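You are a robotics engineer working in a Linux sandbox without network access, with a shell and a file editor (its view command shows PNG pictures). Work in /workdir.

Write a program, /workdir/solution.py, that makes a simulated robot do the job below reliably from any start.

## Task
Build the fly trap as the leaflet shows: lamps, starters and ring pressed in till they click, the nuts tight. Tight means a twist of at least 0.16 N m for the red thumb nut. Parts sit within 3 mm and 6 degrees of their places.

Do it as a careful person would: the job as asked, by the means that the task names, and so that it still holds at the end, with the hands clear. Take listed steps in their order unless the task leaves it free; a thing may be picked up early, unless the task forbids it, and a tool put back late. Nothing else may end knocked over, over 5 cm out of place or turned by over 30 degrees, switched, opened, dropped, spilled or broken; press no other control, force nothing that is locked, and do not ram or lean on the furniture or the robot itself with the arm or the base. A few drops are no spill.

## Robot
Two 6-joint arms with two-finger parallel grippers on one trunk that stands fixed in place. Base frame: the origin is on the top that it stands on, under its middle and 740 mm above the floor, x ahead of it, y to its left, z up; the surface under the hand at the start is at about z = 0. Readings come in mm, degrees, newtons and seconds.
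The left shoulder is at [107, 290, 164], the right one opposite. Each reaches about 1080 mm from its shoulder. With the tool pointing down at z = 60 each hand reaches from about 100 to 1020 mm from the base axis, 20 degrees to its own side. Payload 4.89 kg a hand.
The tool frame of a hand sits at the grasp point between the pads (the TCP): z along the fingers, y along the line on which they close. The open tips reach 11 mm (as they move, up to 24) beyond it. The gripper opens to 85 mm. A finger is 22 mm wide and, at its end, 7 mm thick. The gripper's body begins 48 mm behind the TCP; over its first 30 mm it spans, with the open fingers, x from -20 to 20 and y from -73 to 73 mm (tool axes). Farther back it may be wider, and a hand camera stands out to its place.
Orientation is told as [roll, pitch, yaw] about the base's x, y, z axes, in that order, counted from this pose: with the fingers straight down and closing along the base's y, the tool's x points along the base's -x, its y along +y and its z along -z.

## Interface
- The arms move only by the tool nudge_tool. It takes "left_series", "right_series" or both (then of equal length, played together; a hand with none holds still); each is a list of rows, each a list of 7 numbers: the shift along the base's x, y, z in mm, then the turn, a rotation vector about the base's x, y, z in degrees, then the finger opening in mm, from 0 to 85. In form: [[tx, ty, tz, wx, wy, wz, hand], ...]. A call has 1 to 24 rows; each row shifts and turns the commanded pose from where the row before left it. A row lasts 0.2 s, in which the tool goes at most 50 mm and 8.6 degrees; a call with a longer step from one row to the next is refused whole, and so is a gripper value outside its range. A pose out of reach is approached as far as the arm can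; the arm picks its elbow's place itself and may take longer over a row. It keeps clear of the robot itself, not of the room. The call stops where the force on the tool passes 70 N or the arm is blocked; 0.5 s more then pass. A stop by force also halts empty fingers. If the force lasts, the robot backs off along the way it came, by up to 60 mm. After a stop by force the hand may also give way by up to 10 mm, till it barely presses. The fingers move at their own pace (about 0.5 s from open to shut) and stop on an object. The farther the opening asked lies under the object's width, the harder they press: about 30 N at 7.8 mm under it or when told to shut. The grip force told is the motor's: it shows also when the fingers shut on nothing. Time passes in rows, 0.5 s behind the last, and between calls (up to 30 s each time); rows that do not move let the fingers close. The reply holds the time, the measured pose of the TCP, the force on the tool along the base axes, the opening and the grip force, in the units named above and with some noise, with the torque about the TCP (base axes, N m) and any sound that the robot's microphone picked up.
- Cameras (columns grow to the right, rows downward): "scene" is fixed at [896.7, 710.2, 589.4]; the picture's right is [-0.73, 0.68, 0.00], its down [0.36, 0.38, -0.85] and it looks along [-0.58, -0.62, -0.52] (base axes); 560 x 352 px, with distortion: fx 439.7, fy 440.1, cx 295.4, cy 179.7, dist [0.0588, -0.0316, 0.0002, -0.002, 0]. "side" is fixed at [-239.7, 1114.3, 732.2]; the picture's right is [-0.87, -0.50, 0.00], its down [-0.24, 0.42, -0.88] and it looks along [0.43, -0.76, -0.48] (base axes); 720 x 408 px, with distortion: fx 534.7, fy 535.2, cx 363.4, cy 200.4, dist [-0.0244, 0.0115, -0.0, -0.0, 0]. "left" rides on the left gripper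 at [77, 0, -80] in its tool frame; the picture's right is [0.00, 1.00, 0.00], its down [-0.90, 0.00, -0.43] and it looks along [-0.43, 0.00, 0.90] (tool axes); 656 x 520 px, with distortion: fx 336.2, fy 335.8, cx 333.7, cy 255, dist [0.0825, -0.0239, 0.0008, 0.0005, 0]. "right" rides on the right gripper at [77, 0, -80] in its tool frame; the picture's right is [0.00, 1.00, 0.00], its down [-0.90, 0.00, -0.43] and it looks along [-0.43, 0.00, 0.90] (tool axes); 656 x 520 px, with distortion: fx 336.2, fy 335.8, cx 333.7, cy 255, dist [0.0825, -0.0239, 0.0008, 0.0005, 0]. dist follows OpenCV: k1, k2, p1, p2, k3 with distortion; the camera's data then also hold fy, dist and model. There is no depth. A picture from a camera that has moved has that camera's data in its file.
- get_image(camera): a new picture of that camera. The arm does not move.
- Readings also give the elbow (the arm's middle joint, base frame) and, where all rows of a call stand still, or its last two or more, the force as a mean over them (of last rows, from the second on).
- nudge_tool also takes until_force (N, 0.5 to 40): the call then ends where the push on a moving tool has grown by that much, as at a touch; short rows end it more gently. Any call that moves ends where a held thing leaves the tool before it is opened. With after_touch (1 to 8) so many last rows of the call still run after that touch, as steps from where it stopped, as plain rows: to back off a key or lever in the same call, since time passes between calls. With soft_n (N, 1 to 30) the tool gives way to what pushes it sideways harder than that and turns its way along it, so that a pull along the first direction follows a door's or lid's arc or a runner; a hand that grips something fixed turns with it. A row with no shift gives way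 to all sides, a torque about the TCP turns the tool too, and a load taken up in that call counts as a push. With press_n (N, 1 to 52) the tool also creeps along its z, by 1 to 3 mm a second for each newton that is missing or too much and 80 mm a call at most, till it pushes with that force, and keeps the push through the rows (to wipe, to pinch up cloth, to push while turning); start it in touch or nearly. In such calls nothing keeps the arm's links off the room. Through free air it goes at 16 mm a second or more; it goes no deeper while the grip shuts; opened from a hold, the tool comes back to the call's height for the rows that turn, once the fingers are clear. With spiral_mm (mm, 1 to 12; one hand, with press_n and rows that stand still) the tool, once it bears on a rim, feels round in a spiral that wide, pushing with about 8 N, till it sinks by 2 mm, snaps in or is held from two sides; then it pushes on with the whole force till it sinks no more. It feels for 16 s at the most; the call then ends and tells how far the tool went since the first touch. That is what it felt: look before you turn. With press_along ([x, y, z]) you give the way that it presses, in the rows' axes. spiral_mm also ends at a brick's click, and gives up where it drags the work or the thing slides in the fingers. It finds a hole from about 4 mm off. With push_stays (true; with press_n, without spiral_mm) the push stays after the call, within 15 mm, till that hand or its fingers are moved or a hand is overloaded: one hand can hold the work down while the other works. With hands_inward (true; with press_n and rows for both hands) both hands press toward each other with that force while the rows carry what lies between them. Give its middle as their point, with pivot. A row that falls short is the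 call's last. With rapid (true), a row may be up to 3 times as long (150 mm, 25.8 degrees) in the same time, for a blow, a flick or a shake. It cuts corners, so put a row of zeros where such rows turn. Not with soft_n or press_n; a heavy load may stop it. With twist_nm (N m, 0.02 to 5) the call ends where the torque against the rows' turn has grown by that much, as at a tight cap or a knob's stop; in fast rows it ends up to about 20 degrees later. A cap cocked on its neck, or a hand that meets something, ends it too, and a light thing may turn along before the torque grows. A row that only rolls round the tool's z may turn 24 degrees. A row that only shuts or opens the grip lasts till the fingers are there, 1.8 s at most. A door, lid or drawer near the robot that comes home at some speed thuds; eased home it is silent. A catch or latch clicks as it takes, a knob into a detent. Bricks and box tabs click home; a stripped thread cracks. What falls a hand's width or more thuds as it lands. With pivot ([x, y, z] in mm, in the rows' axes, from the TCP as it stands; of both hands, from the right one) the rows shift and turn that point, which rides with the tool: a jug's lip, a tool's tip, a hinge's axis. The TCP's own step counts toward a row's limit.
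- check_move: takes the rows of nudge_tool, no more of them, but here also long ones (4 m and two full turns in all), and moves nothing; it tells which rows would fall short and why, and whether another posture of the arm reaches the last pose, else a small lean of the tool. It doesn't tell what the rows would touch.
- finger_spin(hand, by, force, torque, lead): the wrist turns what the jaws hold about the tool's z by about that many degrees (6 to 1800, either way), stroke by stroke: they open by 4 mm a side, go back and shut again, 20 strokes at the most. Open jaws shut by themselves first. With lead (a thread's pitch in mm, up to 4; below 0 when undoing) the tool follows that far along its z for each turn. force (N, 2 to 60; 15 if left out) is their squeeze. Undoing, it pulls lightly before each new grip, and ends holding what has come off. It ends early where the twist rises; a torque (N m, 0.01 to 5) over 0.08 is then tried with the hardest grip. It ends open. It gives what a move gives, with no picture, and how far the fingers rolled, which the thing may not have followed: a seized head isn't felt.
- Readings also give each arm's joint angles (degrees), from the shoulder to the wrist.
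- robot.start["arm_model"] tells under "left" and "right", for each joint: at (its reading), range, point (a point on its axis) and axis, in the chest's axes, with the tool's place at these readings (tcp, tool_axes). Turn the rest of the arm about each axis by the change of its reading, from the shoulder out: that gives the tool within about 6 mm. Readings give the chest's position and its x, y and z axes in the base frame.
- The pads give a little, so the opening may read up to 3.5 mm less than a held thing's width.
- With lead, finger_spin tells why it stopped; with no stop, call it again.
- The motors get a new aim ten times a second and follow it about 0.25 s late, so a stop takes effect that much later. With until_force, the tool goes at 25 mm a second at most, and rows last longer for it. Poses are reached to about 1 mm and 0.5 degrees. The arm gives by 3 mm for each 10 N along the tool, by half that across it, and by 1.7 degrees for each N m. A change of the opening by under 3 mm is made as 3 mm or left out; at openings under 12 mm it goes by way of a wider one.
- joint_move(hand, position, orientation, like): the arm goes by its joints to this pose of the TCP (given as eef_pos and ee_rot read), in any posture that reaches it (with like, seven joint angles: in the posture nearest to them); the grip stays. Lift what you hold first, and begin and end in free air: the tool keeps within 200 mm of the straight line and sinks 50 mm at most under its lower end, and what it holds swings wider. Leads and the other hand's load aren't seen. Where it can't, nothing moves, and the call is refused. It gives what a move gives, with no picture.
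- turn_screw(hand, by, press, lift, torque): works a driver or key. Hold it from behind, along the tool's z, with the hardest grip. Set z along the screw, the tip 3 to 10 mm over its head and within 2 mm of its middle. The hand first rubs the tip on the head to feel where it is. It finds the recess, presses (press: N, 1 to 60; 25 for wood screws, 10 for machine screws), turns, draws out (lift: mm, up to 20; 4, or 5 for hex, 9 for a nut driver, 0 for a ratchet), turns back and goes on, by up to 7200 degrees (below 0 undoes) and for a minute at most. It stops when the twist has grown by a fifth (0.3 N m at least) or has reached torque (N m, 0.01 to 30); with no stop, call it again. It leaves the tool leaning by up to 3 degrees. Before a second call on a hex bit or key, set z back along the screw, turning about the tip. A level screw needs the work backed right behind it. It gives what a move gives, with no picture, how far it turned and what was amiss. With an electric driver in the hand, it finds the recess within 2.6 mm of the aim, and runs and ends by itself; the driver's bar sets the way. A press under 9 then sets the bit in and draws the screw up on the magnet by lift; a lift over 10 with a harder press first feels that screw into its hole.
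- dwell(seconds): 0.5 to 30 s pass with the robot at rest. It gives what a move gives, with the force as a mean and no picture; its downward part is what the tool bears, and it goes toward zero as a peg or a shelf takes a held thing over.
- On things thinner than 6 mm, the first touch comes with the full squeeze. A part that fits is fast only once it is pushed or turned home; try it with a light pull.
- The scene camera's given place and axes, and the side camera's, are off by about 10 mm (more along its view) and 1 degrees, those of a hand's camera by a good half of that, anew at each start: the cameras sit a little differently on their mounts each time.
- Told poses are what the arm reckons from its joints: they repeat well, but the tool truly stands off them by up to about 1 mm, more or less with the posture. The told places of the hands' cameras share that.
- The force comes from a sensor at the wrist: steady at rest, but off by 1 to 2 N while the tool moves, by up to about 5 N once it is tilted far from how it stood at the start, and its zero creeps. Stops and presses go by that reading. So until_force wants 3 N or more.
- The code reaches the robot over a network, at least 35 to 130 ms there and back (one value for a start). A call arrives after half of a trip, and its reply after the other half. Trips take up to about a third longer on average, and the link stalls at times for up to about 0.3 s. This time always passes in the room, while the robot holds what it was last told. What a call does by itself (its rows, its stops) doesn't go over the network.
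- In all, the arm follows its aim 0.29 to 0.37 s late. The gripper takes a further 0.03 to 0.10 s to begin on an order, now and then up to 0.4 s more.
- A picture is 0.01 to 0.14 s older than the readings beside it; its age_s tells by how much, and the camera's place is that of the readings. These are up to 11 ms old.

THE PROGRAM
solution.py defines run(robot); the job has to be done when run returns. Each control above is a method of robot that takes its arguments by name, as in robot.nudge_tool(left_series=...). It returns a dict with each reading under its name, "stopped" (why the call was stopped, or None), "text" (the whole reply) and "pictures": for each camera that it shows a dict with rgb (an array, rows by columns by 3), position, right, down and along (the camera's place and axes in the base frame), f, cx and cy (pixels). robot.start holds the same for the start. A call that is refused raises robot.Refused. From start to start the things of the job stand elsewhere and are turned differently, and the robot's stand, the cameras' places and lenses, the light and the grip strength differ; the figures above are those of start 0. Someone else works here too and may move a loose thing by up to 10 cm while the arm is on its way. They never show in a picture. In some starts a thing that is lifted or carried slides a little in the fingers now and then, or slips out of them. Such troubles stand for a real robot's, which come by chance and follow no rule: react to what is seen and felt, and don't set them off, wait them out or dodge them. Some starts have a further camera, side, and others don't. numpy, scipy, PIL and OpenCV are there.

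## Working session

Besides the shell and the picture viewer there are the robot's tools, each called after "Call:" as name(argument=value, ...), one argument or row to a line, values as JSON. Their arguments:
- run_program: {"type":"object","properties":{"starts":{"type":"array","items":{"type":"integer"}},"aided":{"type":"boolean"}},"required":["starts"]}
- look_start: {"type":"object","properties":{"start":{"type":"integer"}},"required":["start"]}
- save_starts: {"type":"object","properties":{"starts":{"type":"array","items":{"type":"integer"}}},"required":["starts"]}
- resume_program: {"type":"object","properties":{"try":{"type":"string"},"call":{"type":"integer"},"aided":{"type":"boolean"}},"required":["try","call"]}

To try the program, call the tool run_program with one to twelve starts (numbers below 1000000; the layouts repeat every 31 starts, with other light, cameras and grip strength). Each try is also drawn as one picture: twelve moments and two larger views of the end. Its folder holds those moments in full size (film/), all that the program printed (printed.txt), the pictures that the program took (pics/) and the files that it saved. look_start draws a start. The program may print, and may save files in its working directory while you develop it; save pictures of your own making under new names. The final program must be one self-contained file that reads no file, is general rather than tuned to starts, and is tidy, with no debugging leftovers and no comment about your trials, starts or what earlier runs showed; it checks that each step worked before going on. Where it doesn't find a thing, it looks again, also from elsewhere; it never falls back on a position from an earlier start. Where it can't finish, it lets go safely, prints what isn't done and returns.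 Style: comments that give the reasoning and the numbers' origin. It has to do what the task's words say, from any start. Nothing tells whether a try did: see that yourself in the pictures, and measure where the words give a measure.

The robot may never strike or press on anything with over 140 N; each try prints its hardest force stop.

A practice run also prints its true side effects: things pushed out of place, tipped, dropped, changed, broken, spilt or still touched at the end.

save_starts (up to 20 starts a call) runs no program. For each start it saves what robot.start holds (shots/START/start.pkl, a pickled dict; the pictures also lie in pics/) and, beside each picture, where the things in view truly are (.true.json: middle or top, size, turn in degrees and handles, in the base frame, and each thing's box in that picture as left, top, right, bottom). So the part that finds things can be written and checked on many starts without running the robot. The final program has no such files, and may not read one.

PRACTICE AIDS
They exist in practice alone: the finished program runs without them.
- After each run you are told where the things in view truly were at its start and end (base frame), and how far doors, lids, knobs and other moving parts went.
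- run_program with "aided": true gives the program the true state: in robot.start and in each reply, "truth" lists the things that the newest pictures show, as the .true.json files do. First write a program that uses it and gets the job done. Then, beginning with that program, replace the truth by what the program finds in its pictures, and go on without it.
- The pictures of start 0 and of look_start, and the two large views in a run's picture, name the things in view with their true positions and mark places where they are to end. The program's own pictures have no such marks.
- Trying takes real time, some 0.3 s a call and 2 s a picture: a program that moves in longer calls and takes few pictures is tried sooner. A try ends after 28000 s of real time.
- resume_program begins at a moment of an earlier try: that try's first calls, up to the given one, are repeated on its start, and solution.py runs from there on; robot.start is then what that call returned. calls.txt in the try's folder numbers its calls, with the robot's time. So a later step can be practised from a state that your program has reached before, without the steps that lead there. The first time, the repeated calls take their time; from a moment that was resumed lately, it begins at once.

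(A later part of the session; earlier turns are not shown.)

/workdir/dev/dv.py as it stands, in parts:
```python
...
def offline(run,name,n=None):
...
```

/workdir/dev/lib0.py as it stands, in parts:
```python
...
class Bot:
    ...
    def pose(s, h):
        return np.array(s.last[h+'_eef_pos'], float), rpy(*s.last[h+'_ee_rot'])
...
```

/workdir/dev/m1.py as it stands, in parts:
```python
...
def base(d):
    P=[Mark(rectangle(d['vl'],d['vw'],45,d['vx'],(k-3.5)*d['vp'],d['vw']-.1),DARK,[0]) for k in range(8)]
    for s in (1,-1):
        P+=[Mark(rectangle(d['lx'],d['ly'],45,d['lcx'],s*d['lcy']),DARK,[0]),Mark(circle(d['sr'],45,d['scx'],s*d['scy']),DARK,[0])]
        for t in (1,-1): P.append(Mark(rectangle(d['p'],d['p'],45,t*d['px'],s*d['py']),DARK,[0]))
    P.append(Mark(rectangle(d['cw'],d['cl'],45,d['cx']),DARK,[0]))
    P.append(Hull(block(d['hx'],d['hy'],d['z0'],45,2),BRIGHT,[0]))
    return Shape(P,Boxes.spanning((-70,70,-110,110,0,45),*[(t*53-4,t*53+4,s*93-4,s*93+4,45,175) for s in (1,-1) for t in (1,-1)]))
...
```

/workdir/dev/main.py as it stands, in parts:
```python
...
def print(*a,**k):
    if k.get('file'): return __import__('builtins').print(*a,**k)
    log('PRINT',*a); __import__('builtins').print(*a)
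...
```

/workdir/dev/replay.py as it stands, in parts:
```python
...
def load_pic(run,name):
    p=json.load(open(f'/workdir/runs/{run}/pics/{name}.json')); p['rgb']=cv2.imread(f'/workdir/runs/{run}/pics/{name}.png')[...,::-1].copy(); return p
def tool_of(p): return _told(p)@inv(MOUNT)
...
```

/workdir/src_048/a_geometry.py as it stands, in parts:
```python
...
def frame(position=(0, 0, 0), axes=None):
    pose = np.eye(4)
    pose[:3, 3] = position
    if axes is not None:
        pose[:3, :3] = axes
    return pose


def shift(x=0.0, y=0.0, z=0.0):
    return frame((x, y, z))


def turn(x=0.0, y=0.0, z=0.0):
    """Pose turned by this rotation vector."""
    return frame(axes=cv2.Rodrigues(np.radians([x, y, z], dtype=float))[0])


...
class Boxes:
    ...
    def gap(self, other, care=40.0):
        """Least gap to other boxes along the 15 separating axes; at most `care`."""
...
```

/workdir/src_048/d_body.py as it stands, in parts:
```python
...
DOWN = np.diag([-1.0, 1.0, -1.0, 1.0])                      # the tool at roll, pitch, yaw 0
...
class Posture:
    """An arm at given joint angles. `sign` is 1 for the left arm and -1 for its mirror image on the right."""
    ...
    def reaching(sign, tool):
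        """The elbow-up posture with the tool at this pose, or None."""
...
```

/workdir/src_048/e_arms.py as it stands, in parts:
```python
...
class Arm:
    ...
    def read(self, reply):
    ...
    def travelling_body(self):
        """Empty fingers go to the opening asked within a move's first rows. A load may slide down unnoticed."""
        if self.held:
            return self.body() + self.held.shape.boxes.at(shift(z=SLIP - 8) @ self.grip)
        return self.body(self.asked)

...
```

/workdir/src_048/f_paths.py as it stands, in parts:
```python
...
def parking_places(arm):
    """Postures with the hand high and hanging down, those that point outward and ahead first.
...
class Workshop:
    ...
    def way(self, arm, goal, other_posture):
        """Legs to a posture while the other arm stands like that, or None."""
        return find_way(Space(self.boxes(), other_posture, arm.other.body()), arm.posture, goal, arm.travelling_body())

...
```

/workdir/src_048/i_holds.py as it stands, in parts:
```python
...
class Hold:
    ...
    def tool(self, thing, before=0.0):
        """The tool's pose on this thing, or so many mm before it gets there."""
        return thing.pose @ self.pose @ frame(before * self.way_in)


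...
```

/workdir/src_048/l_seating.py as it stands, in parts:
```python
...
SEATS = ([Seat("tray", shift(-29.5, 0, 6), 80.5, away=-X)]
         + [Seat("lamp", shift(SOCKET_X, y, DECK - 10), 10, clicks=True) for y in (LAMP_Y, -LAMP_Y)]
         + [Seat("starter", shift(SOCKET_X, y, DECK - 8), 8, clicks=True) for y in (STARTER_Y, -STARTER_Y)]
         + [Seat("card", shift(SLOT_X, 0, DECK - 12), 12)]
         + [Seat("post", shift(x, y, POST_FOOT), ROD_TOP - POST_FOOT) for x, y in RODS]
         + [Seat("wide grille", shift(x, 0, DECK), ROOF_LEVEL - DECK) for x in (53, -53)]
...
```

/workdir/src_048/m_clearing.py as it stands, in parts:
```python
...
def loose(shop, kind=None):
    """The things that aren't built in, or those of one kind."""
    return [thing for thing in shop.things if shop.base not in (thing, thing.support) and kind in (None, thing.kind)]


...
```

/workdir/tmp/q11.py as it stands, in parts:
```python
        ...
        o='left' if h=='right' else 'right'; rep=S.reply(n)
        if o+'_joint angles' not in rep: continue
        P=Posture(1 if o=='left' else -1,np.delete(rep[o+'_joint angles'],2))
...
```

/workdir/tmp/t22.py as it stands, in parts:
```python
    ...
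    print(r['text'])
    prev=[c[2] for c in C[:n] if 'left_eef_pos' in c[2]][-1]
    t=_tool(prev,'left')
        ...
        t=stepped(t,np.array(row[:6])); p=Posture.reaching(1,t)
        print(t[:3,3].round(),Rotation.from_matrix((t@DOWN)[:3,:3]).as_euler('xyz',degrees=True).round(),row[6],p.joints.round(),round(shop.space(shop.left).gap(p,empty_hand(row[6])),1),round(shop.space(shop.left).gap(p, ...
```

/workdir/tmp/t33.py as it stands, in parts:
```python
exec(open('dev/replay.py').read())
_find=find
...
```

```bash
cd /workdir && cat > tmp/s29.py <<'E'
exec(open('dev/replay.py').read())
import time
def put(arm,tool):
    r=arm.robot.start; h=arm.name
    r[h+'_eef_pos']=tool[:3,3]; r[h+'_ee_rot']=Rotation.from_matrix((tool@DOWN)[:3,:3]).as_euler('xyz',degrees=True)
    r[h+'_joint angles']=np.insert(Posture.reaching(arm.sign,tool).joints,2,0); r[h+'_opening']=85.; arm.read(r); arm.aim=arm.tool
def state29():
    shop=offline('048_start29','before0'); shop.base.pose=shift(379,-148,shop.base.pose[2,3])@turn(z=-0.7)
    for seat in SEATS[:7]:
        t=min(loose(shop,seat.kind),key=lambda t:t.pose[1,3]); t.pose=shop.base.pose@seat.pose; t.support=shop.base; shop.built[seat]=t
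    put(shop.right,tool_of(load_pic('048_start29','475_right'))); put(shop.left,parking_places(shop.left)[0].tool)
    return shop
E
cat > tmp/t34.py <<'E'
exec(open('tmp/s29.py').read())
shop=state29(); a=shop.right
for n in ('410_right','423_right','437_right','460_right','475_right'):
    t=tool_of(load_pic('048_start29',n)); p=Posture.reaching(-1,t); print(n,t[:3,3],t[:3,2],p and p.joints, p and shop.space(a).gap(p,a.body()))
space,body=shop.space(a),a.travelling_body(); s=a.posture
for nm,w in (('Z',Z),('back',-s.tool[:3,2]),('X',X),('-X',-X),('Y',Y),('-Y',-Y)):
    print(nm,[round(float(space.gap(Posture.reaching(-1,frame(d*w)@s.tool),body)),1) for d in (0,10,20,40,70,100,150)])
for pl in parking_places(a)[:10]:
    t=time.time(); w=shop.way(a,pl,shop.left.posture); print(pl.joints,round(space.gap(pl,body)),w and len(w),round(time.time()-t,2))
E
timeout 200 python tmp/t34.py
```

```text
Traceback (most recent call last):
  File "/workdir/tmp/t34.py", line 2, in <module>
    shop=state29(); a=shop.right
  File "<string>", line 11, in state29
  File "<string>", line 6, in put
AttributeError: 'NoneType' object has no attribute 'joints'
```

```bash
cd /workdir && cat src/d_body.py && cat src/e_arms.py
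```

```text
# ----------------------------------------------------------------------------
# The robot's body. Link lengths and joint ranges come from robot.start["arm_model"],
# the gripper's outline from pictures of one hand taken by the other.
# ----------------------------------------------------------------------------
DOWN = np.diag([-1.0, 1.0, -1.0, 1.0])                      # the tool at roll, pitch, yaw 0
MOUNT = shift(77, 0, -80) @ turn(y=-25.5) @ turn(z=90)      # a hand camera's nominal pose in the tool frame
UPPER_ARM, FOREARM, SIDE_STEP, WRIST_LINK, WRIST_TO_TCP = 425.0, 392.0, 134.0, 100.0, 242.0
# A few degrees inside the true ranges. The elbow stops where the wrist comes near the upper arm,
# and the fifth joint stays 25 degrees from its singular ends.
JOINT_LOW = np.array([-165, -90, 10, -60, 25, -170.0])
JOINT_HIGH = np.array([165, 108, 156, 268, 155, 170.0])
# The camera mast between the arms leans back by 13 degrees, and may bear a head.
MAST = (Boxes.spanning((-105, 48, -48, 48, 0, 125), (-200, -40, -70, 70, 760, 900))
        + Boxes.spanning((-22, 22, -22, 22, 0, 760)).at(shift(-5, 0, 110) @ turn(y=-13)))
TABLE_NEAR, TABLE_FAR, TABLE_WIDTH = -50.0, 750.0, 1300.0


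def tip_reach(opening):
    """How far the fingertips stand beyond the TCP: they swing on 57.5 mm links, from 11 mm open to 24 mm shut."""
    return math.sqrt(57.5 ** 2 - (opening / 2 - 5.65) ** 2) - 33.1


def finger_boxes(opening):
    tip, inner = tip_reach(opening), opening / 2
    return Boxes.spanning(*[(-11, 11, s * inner, s * (inner + 13.5), tip - 38, tip) for s in (1, -1)])


def hand_boxes(opening):
    """The gripper behind its fingers: linkage, palm, body, and (last) the camera and the box opposite it."""
    tip, inner = tip_reach(opening), opening / 2
    linkage = [(-19, 19, s * inner, s * (inner + wide), tip - back, tip - front)
               for s in (1, -1) for wide, front, back in ((29, 38, 55), (42, 55, 72))]
    return Boxes.spanning(*linkage, (-20, 20, -73, 73, -100, -48), (-38, 38, -38, 38, -165, -95),
                          (-62, -20, -19, 19, -120, -74), (30, 106, -19, 19, -130, -74))


def pads_shape(opening):
    """The two finger pads as the hand's own camera sees them; their front corners are cut off by 3 mm."""
    tip, inner = tip_reach(opening), opening / 2
    side = [(11, tip - 37.5), (11, tip - 3.5), (10, tip - 1), (7.5, tip)]
    pads = [Hull([(a * x, s * y, z) for x, z in side for a in (1, -1) for y in (inner, inner + 7)], GREY, [k])
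            for k, s in enumerate((1, -1))]
    spans = [(-11, 11, s * inner, s * (inner + 7), tip - 38, tip) for s in (1, -1)]
    spans += [(-10, 10, s * (inner + 7), s * (inner + 14), tip - 38, tip - 3) for s in (1, -1)]
    return Shape(pads, Boxes.spanning(*spans) + hand_boxes(opening)[:4])


def balls_along(start, end, radius):
    count = 2 + int(norm(end - start) / (0.7 * radius))
    return np.c_[np.linspace(start, end, count), np.full(count, radius)]


class Posture:
    """An arm at given joint angles. `sign` is 1 for the left arm and -1 for its mirror image on the right."""

    def __init__(self, sign, joints):
        self.sign, self.joints = sign, np.array(joints, float)
        pan, shoulder, elbow, wrist, bend, roll = self.joints
        swing = turn(z=-sign * pan)
        ahead, inward = swing[:3, 0], -sign * swing[:3, 1]
        pitched = swing @ turn(y=shoulder + elbow - wrist)
        self.tool = pitched @ turn(x=sign * (bend - 90)) @ turn(z=sign * roll) @ DOWN

        def leaning(angle):
            return math.sin(math.radians(angle)) * ahead + math.cos(math.radians(angle)) * Z

        root = np.array([60.0, 420.0 * sign, 164.0])
        knee = root + UPPER_ARM * leaning(shoulder)
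        end = knee + FOREARM * leaning(shoulder + elbow)
        link, point = pitched[:3, 0], self.tool[:3, 2]
        centre = end + SIDE_STEP * inward + WRIST_LINK * link
        self.tool[:3, 3] = centre + WRIST_TO_TCP * point
        # Column, shoulder and upper arm; elbow and forearm; the three wrist housings.
        self.links = [(root - 150 * Z, root + 10 * Z, 66), (root + 40 * inward, root + 145 * inward, 62),
                      (root + 138 * inward, knee + 138 * inward, 52),
                      (knee + 145 * inward, knee + 10 * inward, 60), (knee + 7 * inward, end + 7 * inward, 42),
                      (end - 10 * inward, end + SIDE_STEP * inward, 43),
                      (end + SIDE_STEP * inward - 20 * link, centre, 43),
                      (centre - 20 * point, centre + 90 * point, 43)]
        # The room is given more: the upper arm's end caps, and the forearm as thick as its elbow housing.
        self.bulges = np.vstack([[*(root + 178 * inward), 62], [*(knee + 178 * inward), 60],
                                 balls_along(*self.links[4][:2], 62)])

    @staticmethod
    def reaching(sign, tool):
        """The elbow-up posture with the tool at this pose, or None."""
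        wrist = tool[:3, 3] - WRIST_TO_TCP * tool[:3, 2] - [60.0, 420.0 * sign, 164.0]
        radius = math.hypot(wrist[0], wrist[1])
        if radius < SIDE_STEP + 25:
            return None
        swing = heading(wrist) + sign * math.degrees(math.asin(SIDE_STEP / radius))
        rest = turn(z=-swing) @ tool @ DOWN
        pitch = math.atan2(rest[0, 2], rest[2, 2])
        bend = -math.degrees(math.asin(np.clip(rest[1, 2], -1, 1)))
        roll = math.degrees(math.atan2(rest[1, 0], rest[1, 1]))
        out = math.sqrt(radius ** 2 - SIDE_STEP ** 2) - WRIST_LINK * math.cos(pitch)
        up = wrist[2] + WRIST_LINK * math.sin(pitch)
        cosine = (out ** 2 + up ** 2 - UPPER_ARM ** 2 - FOREARM ** 2) / (2 * UPPER_ARM * FOREARM)
        if abs(cosine) >= 1:
            return None
        elbow = math.acos(cosine)
        shoulder = math.atan2(out, up) - math.atan2(FOREARM * math.sin(elbow), UPPER_ARM + FOREARM * cosine)
        joints = np.array([wrap(-sign * swing), *np.degrees([shoulder, elbow, shoulder + elbow - pitch]),
                           90 + sign * bend, sign * roll])
        return Posture(sign, joints) if ((joints > JOINT_LOW) & (joints < JOINT_HIGH)).all() else None

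    def balls(self, first=0, last=8):
        return np.vstack([balls_along(*link) for link in self.links[first:last]])

    def boxes(self):
        """The links as boxes, to tell what they hide from a camera."""
        starts, ends, radii = (np.array(column, float) for column in zip(*self.links))
        along = unit(ends - starts)
        across = unit(np.cross(along, [0.48, 0.6, 0.64]))
        return Boxes((starts + ends) / 2, np.c_[radii, radii, norm(ends - starts, axis=1) / 2 + radii],
                     np.stack([across, np.cross(along, across), along], axis=2))


def ball_gap(one, two):
    return (norm(one[:, None, :3] - two[None, :, :3], axis=2) - one[:, None, 3] - two[None, :, 3]).min()
# ----------------------------------------------------------------------------
# Moving one arm
# ----------------------------------------------------------------------------
FAST = 46.0             # mm a row, just under the 50 that a row may go
DEGREES_PER_MM = 0.175  # a row of 46 mm may turn by 8 degrees, just under the limit of 8.6
MOST_ROWS = 24
SLIP = 28.0             # mm that a part can slide down the pads and still be held


class Trouble(Exception):
    """A step did not go as meant. Whoever catches it looks again and tries anew."""


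class NoWay(Trouble):
    """An arm can't get to where it should be; nothing was touched."""


class Gone(Trouble):
    """A thing is not where it was thought to be: it was moved, or it slipped out of the fingers."""

    def __init__(self, thing, why):
        super().__init__(f"the {thing.kind} {why}")
        self.thing = thing


class Lost(Exception):
    """Trying again won't help."""


def step_between(start, end):
    """Shift and rotation vector from one pose to another, as a row wants them."""
    return np.r_[end[:3, 3] - start[:3, 3], rotation_between(start, end)]


def stepped(pose, step):
    return frame(pose[:3, 3] + step[:3], turn(*step[3:])[:3, :3] @ pose[:3, :3])


def effort(start, end):
    """Length of a move in mm, where a turn counts as the shift that takes as long."""
    step = step_between(start, end)
    return max(norm(step[:3]), norm(step[3:]) / DEGREES_PER_MM)


def straight(start, end, spacing):
    step = step_between(start, end)
    return [stepped(start, part * step) for part in np.linspace(0, 1, 2 + int(effort(start, end) / spacing))]


def resampled(poses, pace):
    """Poses at most `pace` apart along a path. Long rows start and end gently, or the lagging arm cuts corners."""
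    ends = np.r_[0, np.cumsum([effort(a, b) + 1e-6 for a, b in zip(poses, poses[1:])])]
    for count in itertools.count(math.ceil(ends[-1] / pace)):
        rank = np.minimum(np.arange(count), np.arange(count)[::-1])
        shares = np.minimum(1, (rank + 0.7) / 1.7) if pace > 10 else np.ones(count)
        if shares.sum() * pace >= ends[-1]:
            break
    places = np.interp(np.cumsum(shares) / shares.sum() * ends[-1], ends, np.arange(len(poses)))
    before = np.minimum(places.astype(int), len(poses) - 2)
    return [stepped(poses[k], (place - k) * step_between(poses[k], poses[k + 1])) for k, place in zip(before, places)]


class Arm:
    """One arm with its gripper and camera. `tool` is its measured pose, and `aim` the pose that rows start from."""

    def __init__(self, robot, name, sign):
        self.robot, self.name, self.sign = robot, name, sign
        self.other = None
        self.camera_fix = np.zeros(6)       # how the camera truly sits on its mount
        self.held = self.hold = None        # the thing in the fingers, and how it was taken
        self.grip = None                    # its pose in the tool frame
        self.sounds, self.heard_pop = "", False
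        self.read(robot.start)
        self.aim, self.asked = self.tool, self.opening

    def read(self, reply):
        def told(what):
            return np.array(reply[f"{self.name}_{what}"], float)

        self.tool = frame(told("eef_pos"), Rotation.from_euler("xyz", told("ee_rot"), degrees=True).as_matrix()) @ DOWN
        self.opening = float(np.clip(told("opening"), 0, 85))
        self.force = told("mean force" if f"{self.name}_mean force" in reply else "ft_force")
        self.posture = Posture(self.sign, np.delete(told("joint angles"), 2))    # the third reading is a dummy
        if self.held:
            self.held.pose = self.tool @ self.grip

    def call(self, control, **arguments):
        try:
            reply = getattr(self.robot, control)(**arguments)
        except self.robot.Refused as refusal:
            raise Trouble(f"{control} was refused: {refusal}") from refusal
        self.read(reply)
        self.other.read(reply)
        self.sounds += reply["text"]
        self.heard_pop |= "pop" in reply["text"]
        return reply

    def nudge(self, steps, **options):
        """Plays these steps; returns why the call was stopped, or None."""
        rows = [[float(value) for value in (*step, self.asked)] for step in steps]
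        reply = self.call("nudge_tool", **{f"{self.name}_series": rows}, **options)
        stopped = reply["stopped"]
        for step in steps:
            self.aim = stepped(self.aim, step)
        # The joints stick, and scatter the tool by half a millimetre about its aim. Making up for all of that
        # in the next move would double the scatter, so only a part of it is believed.
        lost = stopped or effort(self.aim, self.tool) > 5
        self.aim = stepped(self.aim, (1.0 if lost else 0.3) * step_between(self.aim, self.tool))
        if self.held and (self.opening < 0.3 * self.hold.width or "left the tool" in (stopped or "")):
            thing, self.held = self.held, None
            raise Gone(thing, "slipped out of the fingers")
        if "pop" in reply["text"]:
            raise Trouble("a catch was heard to let go")
        return stopped

    def follow(self, legs, pace=FAST, **options):
        """Runs along paths of poses, with a short rest between them; returns why it was stopped, or None."""
        steps = []
        for leg in legs:
            poses = [leg[0]] + resampled(leg, pace)
            steps += [np.zeros(6)] * bool(steps) + [step_between(a, b) for a, b in zip(poses, poses[1:])]
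        for part in np.array_split(steps, math.ceil(len(steps) / MOST_ROWS)):
            stopped = self.nudge(part, **options)
            if stopped:
                return stopped
        return None

    def glide(self, goal, pace=20.0):
        """Goes straight through free air."""
        stopped = self.follow([[self.aim, goal]], pace)
        if stopped or effort(self.tool, goal) > 10:
            raise Trouble(f"the {self.name} arm did not arrive ({stopped or 'out of reach'})")

    def objection(self, poses):
        """Why the robot would fall short on its way through these poses, or "" if it wouldn't."""
        if not self.held and abs(self.opening - self.asked) > 5:    # it reckons with the fingers as they stand
            self.open_to(self.asked)
        poses = [self.aim] + poses
        rows = [[float(value) for value in (*step_between(a, b), self.asked)] for a, b in zip(poses, poses[1:])]
        try:
            text = self.robot.check_move(**{f"{self.name}_series": rows})["text"]
        except self.robot.Refused as refusal:
            return str(refusal)
        return text if "fall short" in text else ""

    def feel(self, goal, force, pace):
        """Goes straight until the push has grown by `force`; tells whether it did."""
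        return bool(self.follow([[self.aim, goal]], pace, until_force=force))

    def open_to(self, opening):
        self.asked = float(np.clip(opening, 0, 85))
        self.nudge([np.zeros(6)])

    def body(self, opening=None):
        """The hand and what it holds, in the tool frame."""
        opening = self.opening if opening is None else opening
        boxes = finger_boxes(opening) + hand_boxes(opening)
        return boxes + self.held.shape.boxes.at(self.grip) if self.held else boxes

    def travelling_body(self):
        """Empty fingers go to the opening asked within a move's first rows. A load may slide down unnoticed."""
        if self.held:
            return self.body() + self.held.shape.boxes.at(shift(z=SLIP - 8) @ self.grip)
        return self.body(self.asked)

    def look(self):
        self.nudge(np.zeros((2, 6)))    # after a move the arm creeps on for most of a second
        picture = self.robot.get_image(camera=self.name)["pictures"][self.name]
        # The camera's told axes are steadier than the tool's angles, which come rounded to 0.1 degree.
        axes = Rotation.from_matrix(np.column_stack([picture[key] for key in ("right", "down", "along")]))
        tool = frame(self.tool[:3, 3], axes.as_matrix() @ MOUNT[:3, :3].T)
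        shot = Shot(picture, tool @ MOUNT @ displaced(self.camera_fix), tool, self.opening)
        shot.arm = self
        # What the robot itself hides; the camera's own box is the hand's last.
        shot.robot = (self.posture.boxes()[:5] + self.other.posture.boxes()
                      + (finger_boxes(self.opening) + hand_boxes(self.opening)[:-1]).at(tool)
                      + (finger_boxes(self.other.opening) + hand_boxes(self.other.opening)).at(self.other.tool))
        return shot

    def tool_for_eye(self, eye):
        return eye @ inv(MOUNT @ displaced(self.camera_fix))
```

```bash
cd /workdir && cat src/f_paths.py && cat tmp/t34.py && cat tmp/s29.py
```

```text
# ----------------------------------------------------------------------------
# Finding a way. The robot keeps clear of itself but not of the room, so every path is checked here first.
# ----------------------------------------------------------------------------
TRAVEL_GAP = 14.0   # mm kept in fast moves, which lag and cut corners by several mm
LINK_GAP = 8.0      # mm more for the arms' links, whose outlines are only roughly known
SELF_GAP = 12.0     # mm more between the robot's own parts, as check_move wants it
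JOINT_WEIGHTS = np.array([1, 1, 0.8, 0.5, 0.5, 0.4])    # about as the lengths that the joints move
DRAWN_UP = (-8, 36)     # shoulder and elbow, with the hand high over the arm's own foot


class Space:
    """What an arm must keep clear of: these boxes, and the other arm in a given posture."""

    def __init__(self, boxes, other_posture, other_body=None):
        self.fixed = boxes
        # Without a body, the other arm is taken to give way, and only its column counts.
        self.balls = other_posture.balls(0, 1)
        if other_body is not None:
            self.balls = np.vstack([self.balls, other_posture.balls(1) + [0, 0, 0, SELF_GAP]])
        self.hand = Boxes() if other_body is None else other_body.at(other_posture.tool)

    def gap(self, posture, body, enough=40.0):
        """The least gap of an arm whose hand and load are `body`, looked for up to `enough`."""
        if posture is None:
            return -math.inf
        hand, links = body.at(posture.tool), posture.balls(1)
        rough = min(self.fixed.gap_to_balls(np.vstack([links, posture.bulges])),
                    self.hand.gap_to_balls(links) - SELF_GAP,
                    ball_gap(links, self.balls), hand.gap_to_balls(self.balls),
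                    hand.gap_to_balls(posture.balls(0, 6)), ball_gap(posture.balls(5), posture.balls(0, 3)))
        return min(rough - LINK_GAP, hand.gap(self.fixed + self.hand, enough))

    def least_gap(self, sign, poses, body, enough=40.0, give_up=0.0):
        """The least gap along a path of tool poses; a jump in the joints counts as no way at all."""
        least, last = enough, None
        for pose in poses:
            posture = Posture.reaching(sign, pose)
            if posture is None or (last is not None and abs(posture.joints - last.joints).max() > 30):
                return -math.inf
            least, last = min(least, self.gap(posture, body, enough)), posture
            if least < give_up:
                break
        return least


def swing(start, end):
    """Joint angles on the straight line between two sets of them, so close that no link moves over 27 mm."""
    return np.linspace(start, end, 2 + int(norm((end - start) * JOINT_WEIGHTS) / 1.5))


def swung(sign, start, end):
    return [Posture(sign, joints).tool for joints in swing(start, end)]


def raised(posture, height):
    """The posture with the tool lifted straight up to this height, or as near to it as the arm reaches."""
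    for lift in np.arange(height - posture.tool[2, 3], 10, -40):
        higher = Posture.reaching(posture.sign, shift(z=lift) @ posture.tool)
        if higher:
            return higher
    return posture


def explore(is_free, starts, ends):
    """Joint angles that lead from one of the starts to one of the ends, or None. Two trees grow toward angles
    picked at random and toward each other (RRT-Connect); then the corners that can be cut are dropped."""
    def grow(tree, toward, most):
        chain = min(tree, key=lambda chain: norm((chain[-1] - toward) * JOINT_WEIGHTS))
        steps = list(itertools.takewhile(is_free, swing(chain[-1], toward)[1:most]))
        tree += [chain + steps[-1:]] * bool(steps)
        return chain + steps[-1:]

    trees, chance = ([[joints] for joints in starts], [[joints] for joints in ends]), np.random.default_rng(0)
    for attempt in range(160):
        middle = starts[-1] + chance.random() * (ends[-1] - starts[-1])
        aim = middle + chance.normal(0, 0.6 + attempt / 160, 6) * [35, 25, 25, 25, 15, 40]
        if attempt % 3 == 2:    # drawn up, the arm swings round in the least room
            aim[1:5] = *DRAWN_UP, sum(DRAWN_UP), 90
        one = grow(trees[attempt % 2], np.clip(aim, JOINT_LOW + 1, JOINT_HIGH - 1), 30)
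        two = grow(trees[1 - attempt % 2], one[-1], None)
        if np.allclose(one[-1], two[-1]):
            rest = (one + two[-2::-1])[::-1 if attempt % 2 else 1]
            corners = [rest.pop(0)]
            while rest:
                far = next(k for k in reversed(range(len(rest)))
                           if not k or all(map(is_free, swing(corners[-1], rest[k]))))
                corners, rest = corners + [rest[far]], rest[far + 1:]
            return corners
    return None


def step_off(space, start, body):
    """For an arm that all but touches something: tool poses of a short step that comes no closer and ends clear."""
    least = space.gap(start, body) - 0.5
    for way in (Z, -start.tool[:3, 2], X, -X, Y, -Y):
        poses = straight(start.tool, frame(30 * way) @ start.tool, 5)
        if min(space.least_gap(start.sign, poses, body, give_up=least) - least,
               space.least_gap(start.sign, poses[-1:], body) - 2.5) >= 0:
            return poses
    return None


def find_way(space, start, end, body):
    """Legs of tool poses from one posture to another, or None. It tries the direct way, then ways over the
    top of everything, then detours."""
    def leg(a, b, poses):
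        # Near its ends a way may be as tight as those ends are. Finer steps then keep it from jumping a thin thing.
        need = min(TRAVEL_GAP, tightest if a is start or b is end else TRAVEL_GAP)
        steps = poses if need > 9 else poses[:1] + resampled(poses, 6 + 2 * need)
        return poses if space.least_gap(start.sign, steps, body, need + 1, need) >= need else None

    def straight_leg(a, b):
        return [] if a is b else leg(a, b, straight(a.tool, b.tool, 20))

    def across(a, b):
        return leg(a, b, straight(a.tool, b.tool, 25)) or leg(a, b, swung(a.sign, a.joints, b.joints))

    def is_free(joints):
        posture = Posture.reaching(start.sign, Posture(start.sign, joints).tool)
        return posture and abs(posture.joints - joints).max() < 1 and space.gap(posture, body, 15) >= TRAVEL_GAP

    def side_steps(posture):
        tools = (frame(70 * way + 20 * Z) @ posture.tool for way in (-posture.tool[:3, 2], X, -X, Y, -Y))
        steps = (Posture.reaching(posture.sign, tool) for tool in tools)
        return [step for step in steps if step and is_free(step.joints)]

    def roots(postures):
        return [posture.joints for posture in [one for one in postures if is_free(one.joints)] or postures]

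    gaps = space.gap(start, body), space.gap(end, body)
    if gaps[0] < -6 or gaps[1] < 1:
        return None
    if gaps[0] < 1:
        first = step_off(space, start, body)
        rest = first and find_way(space, Posture.reaching(start.sign, first[-1]), end, body)
        return rest and [first] + rest
    tightest = max(1.0, min(gaps) - 1.5)
    if tightest >= TRAVEL_GAP - 1.5 or effort(start.tool, end.tool) < 60:
        direct = across(start, end)
        if direct:
            return [direct]
    ups, downs = [start], [end]
    for height in (100, 170, 240, 310, 390, 480):
        up, down = raised(start, height), raised(end, height)
        rise, sink = straight_leg(start, up), straight_leg(down, end)
        ups += [up] * bool(rise)
        downs += [down] * bool(sink)
        middle = height > 200 and rise is not None and sink is not None and across(up, down)
        if middle:
            return [poses for poses in (rise, middle, sink) if poses]
    ups = [step for step in side_steps(start) if straight_leg(start, step)] + ups
    downs = [step for step in side_steps(end) if straight_leg(step, end)] + downs
    corners = explore(is_free, roots(ups), roots(downs))
    if not corners:
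        return None
    middle = [swung(start.sign, a, b) for a, b in zip(corners, corners[1:])]
    # Where a detour has to begin or end in a tight place, that step has not been checked yet.
    for root, poses in ((corners[0], middle[0][:2]), (corners[-1], middle[-1][-2:])):
        if not (is_free(root) or leg(start, end, poses)):
            return None
    legs = [straight(start.tool, middle[0][0], 20), *middle, straight(middle[-1][-1], end.tool, 20)]
    return [poses for poses in legs if effort(poses[0], poses[-1]) > 1]


def parking_places(arm):
    """Postures with the hand high and hanging down, those that point outward and ahead first.
    The last two shapes are slim enough to stand beside the wall."""
    roll = np.clip(arm.posture.joints[5], -100, 100)
    return [Posture(arm.sign, [pan, shoulder, elbow, shoulder + elbow, 90, roll])
            for pan in (-10, 15, -35, -60, 45, -80, 75, -100, -125, -150, 105, 135)
            for shoulder, elbow in ((-20, 95), (-35, 115), (5, 70), (-20, 52), DRAWN_UP)]


class Workshop:
    """Both arms and all that is known to stand on the table."""

    def __init__(self, robot):
        self.left, self.right = Arm(robot, "left", 1), Arm(robot, "right", -1)
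        self.left.other, self.right.other = self.right, self.left
        self.arms = [self.left, self.right]
        self.things, self.base = [], None
        self.built = {}         # the part in each seat that has been filled
        # Until they are seen, the wall is taken to be as near as the right arm's foot allows,
        # and all room up to the height of the trap and of the leaflet counts as taken.
        self.wall = -505.0
        tiles = Boxes.spanning(*[(x, 800, y, y + 200, 0, z) for x, z in ((245, 130), (290, 180), (560, 270))
                                 for y in range(-800, 800, 200)])
        # Where the shoulders are, nothing stands.
        shoulders = np.vstack([[*arm.posture.balls(0, 2), arm.posture.bulges[0]] for arm in self.arms])
        self.unseen = tiles[[k for k in range(len(tiles)) if tiles[[k]].gap_to_balls(shoulders) > 20]]
        self.objection = ""     # the robot's, to the last move that was checked
        self.setbacks = 0       # in the present step

    def table(self):
        return TABLE_NEAR, TABLE_FAR, self.wall, self.wall + TABLE_WIDTH

    def standing(self, but=()):
        return [thing for thing in self.things if thing not in (self.left.held, self.right.held, *but)]

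    def load_of(self, support):
        return [thing for thing in self.standing() if thing.support is support]

    def moved(self, support, change):
        """Notes that a thing has moved, with all that stands on it."""
        for thing in [support] + self.load_of(support):
            thing.pose = thing.rested = change @ thing.pose

    def boxes(self, but=(), top=0.0):
        room = Boxes.spanning((-900, 1200, -900, 900, -60, top), (-900, 1500, -1200, self.wall, 0, 1500))
        return sum((thing.boxes() for thing in self.standing(but)), room + MAST + self.unseen)

    def blinds(self, but=()):
        return sum((thing.boxes() for thing in self.things if thing not in but), Boxes())

    def space(self, arm, but=(), other_gives_way=False, top=0.0):
        return Space(self.boxes(but, top), arm.other.posture, None if other_gives_way else arm.other.body())

    def way(self, arm, goal, other_posture):
        """Legs to a posture while the other arm stands like that, or None."""
        return find_way(Space(self.boxes(), other_posture, arm.other.body()), arm.posture, goal, arm.travelling_body())

    def go(self, arm, goal, then=()):
        """Travels with the other arm where it is; tells whether there was a way. The robot has the last word
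        on its own body, also for the tool poses that come next."""
        legs = [[arm.aim, goal.tool]] if effort(arm.tool, goal.tool) < 3 else self.way(arm, goal, arm.other.posture)
        if not legs:
            return False
        poses = [pose for leg in legs for pose in leg[1:]]
        self.objection = arm.objection(poses[::-math.ceil(len(poses) / (MOST_ROWS - len(then)))][::-1] + list(then))
        if self.objection:
            return False
        legs[0][0] = arm.aim
        stopped = arm.follow(legs)
        if stopped or effort(arm.tool, goal.tool) > 15:
            raise Trouble(f"the {arm.name} arm did not arrive ({stopped or 'out of reach'})")
        return True

    def parkings(self, arm, postures, body):
        """Where the other arm can wait while this one takes these postures; the tight places come last."""
        other, boxes, tight = arm.other, self.boxes(), []
        spaces = [Space(boxes, posture, body) for posture in postures]
        for place in parking_places(other):
            gaps = list(itertools.takewhile(lambda gap: gap > 5, (space.gap(place, other.body()) for space in spaces)))
            if len(gaps) == len(spaces) and min(gaps) > 18:
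                yield place
            elif len(gaps) == len(spaces):
                tight.append(place)
        yield from tight

    def travel(self, arm, tool, then=()):
        """Brings the tool to a pose. The other arm gives way if need be, also for the poses that come next."""
        postures = [Posture.reaching(arm.sign, pose) for pose in (tool, *then)]
        if not all(postures):
            raise NoWay(f"out of the {arm.name} arm's reach")
        apart, body = Space(Boxes(), arm.other.posture, arm.other.body()), arm.travelling_body()
        self.objection = ""
        if all(apart.gap(posture, body) > 4 for posture in postures) and self.go(arm, postures[0], then):
            return
        for parked in (False, True):    # the arm may itself bar the other's way out
            if "robot's body" in self.objection or (parked and not self.park(arm)):
                break
            for place in itertools.islice(self.parkings(arm, postures, body), 6):
                if self.way(arm, postures[0], place) and self.go(arm.other, place):
                    if self.go(arm, postures[0], then):
                        return
                    if "robot's body" in self.objection:
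                        break
        raise NoWay(f"no way for the {arm.name} arm")

    def park(self, arm):
        free = (place for place in parking_places(arm) if self.space(arm).gap(place, arm.body()) > 18)
        return any(self.go(arm, place) for place in itertools.islice(free, 8))
exec(open('tmp/s29.py').read())
shop=state29(); a=shop.right
for n in ('410_right','423_right','437_right','460_right','475_right'):
    t=tool_of(load_pic('048_start29',n)); p=Posture.reaching(-1,t); print(n,t[:3,3],t[:3,2],p and p.joints, p and shop.space(a).gap(p,a.body()))
space,body=shop.space(a),a.travelling_body(); s=a.posture
for nm,w in (('Z',Z),('back',-s.tool[:3,2]),('X',X),('-X',-X),('Y',Y),('-Y',-Y)):
    print(nm,[round(float(space.gap(Posture.reaching(-1,frame(d*w)@s.tool),body)),1) for d in (0,10,20,40,70,100,150)])
for pl in parking_places(a)[:10]:
    t=time.time(); w=shop.way(a,pl,shop.left.posture); print(pl.joints,round(space.gap(pl,body)),w and len(w),round(time.time()-t,2))
exec(open('dev/replay.py').read())
import time
def put(arm,tool):
    r=arm.robot.start; h=arm.name
    r[h+'_eef_pos']=tool[:3,3]; r[h+'_ee_rot']=Rotation.from_matrix((tool@DOWN)[:3,:3]).as_euler('xyz',degrees=True)
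    r[h+'_joint angles']=np.insert(Posture.reaching(arm.sign,tool).joints,2,0); r[h+'_opening']=85.; arm.read(r); arm.aim=arm.tool
def state29():
    shop=offline('048_start29','before0'); shop.base.pose=shift(379,-148,shop.base.pose[2,3])@turn(z=-0.7)
    for seat in SEATS[:7]:
        t=min(loose(shop,seat.kind),key=lambda t:t.pose[1,3]); t.pose=shop.base.pose@seat.pose; t.support=shop.base; shop.built[seat]=t
    put(shop.right,tool_of(load_pic('048_start29','475_right'))); put(shop.left,parking_places(shop.left)[0].tool)
    return shop
```

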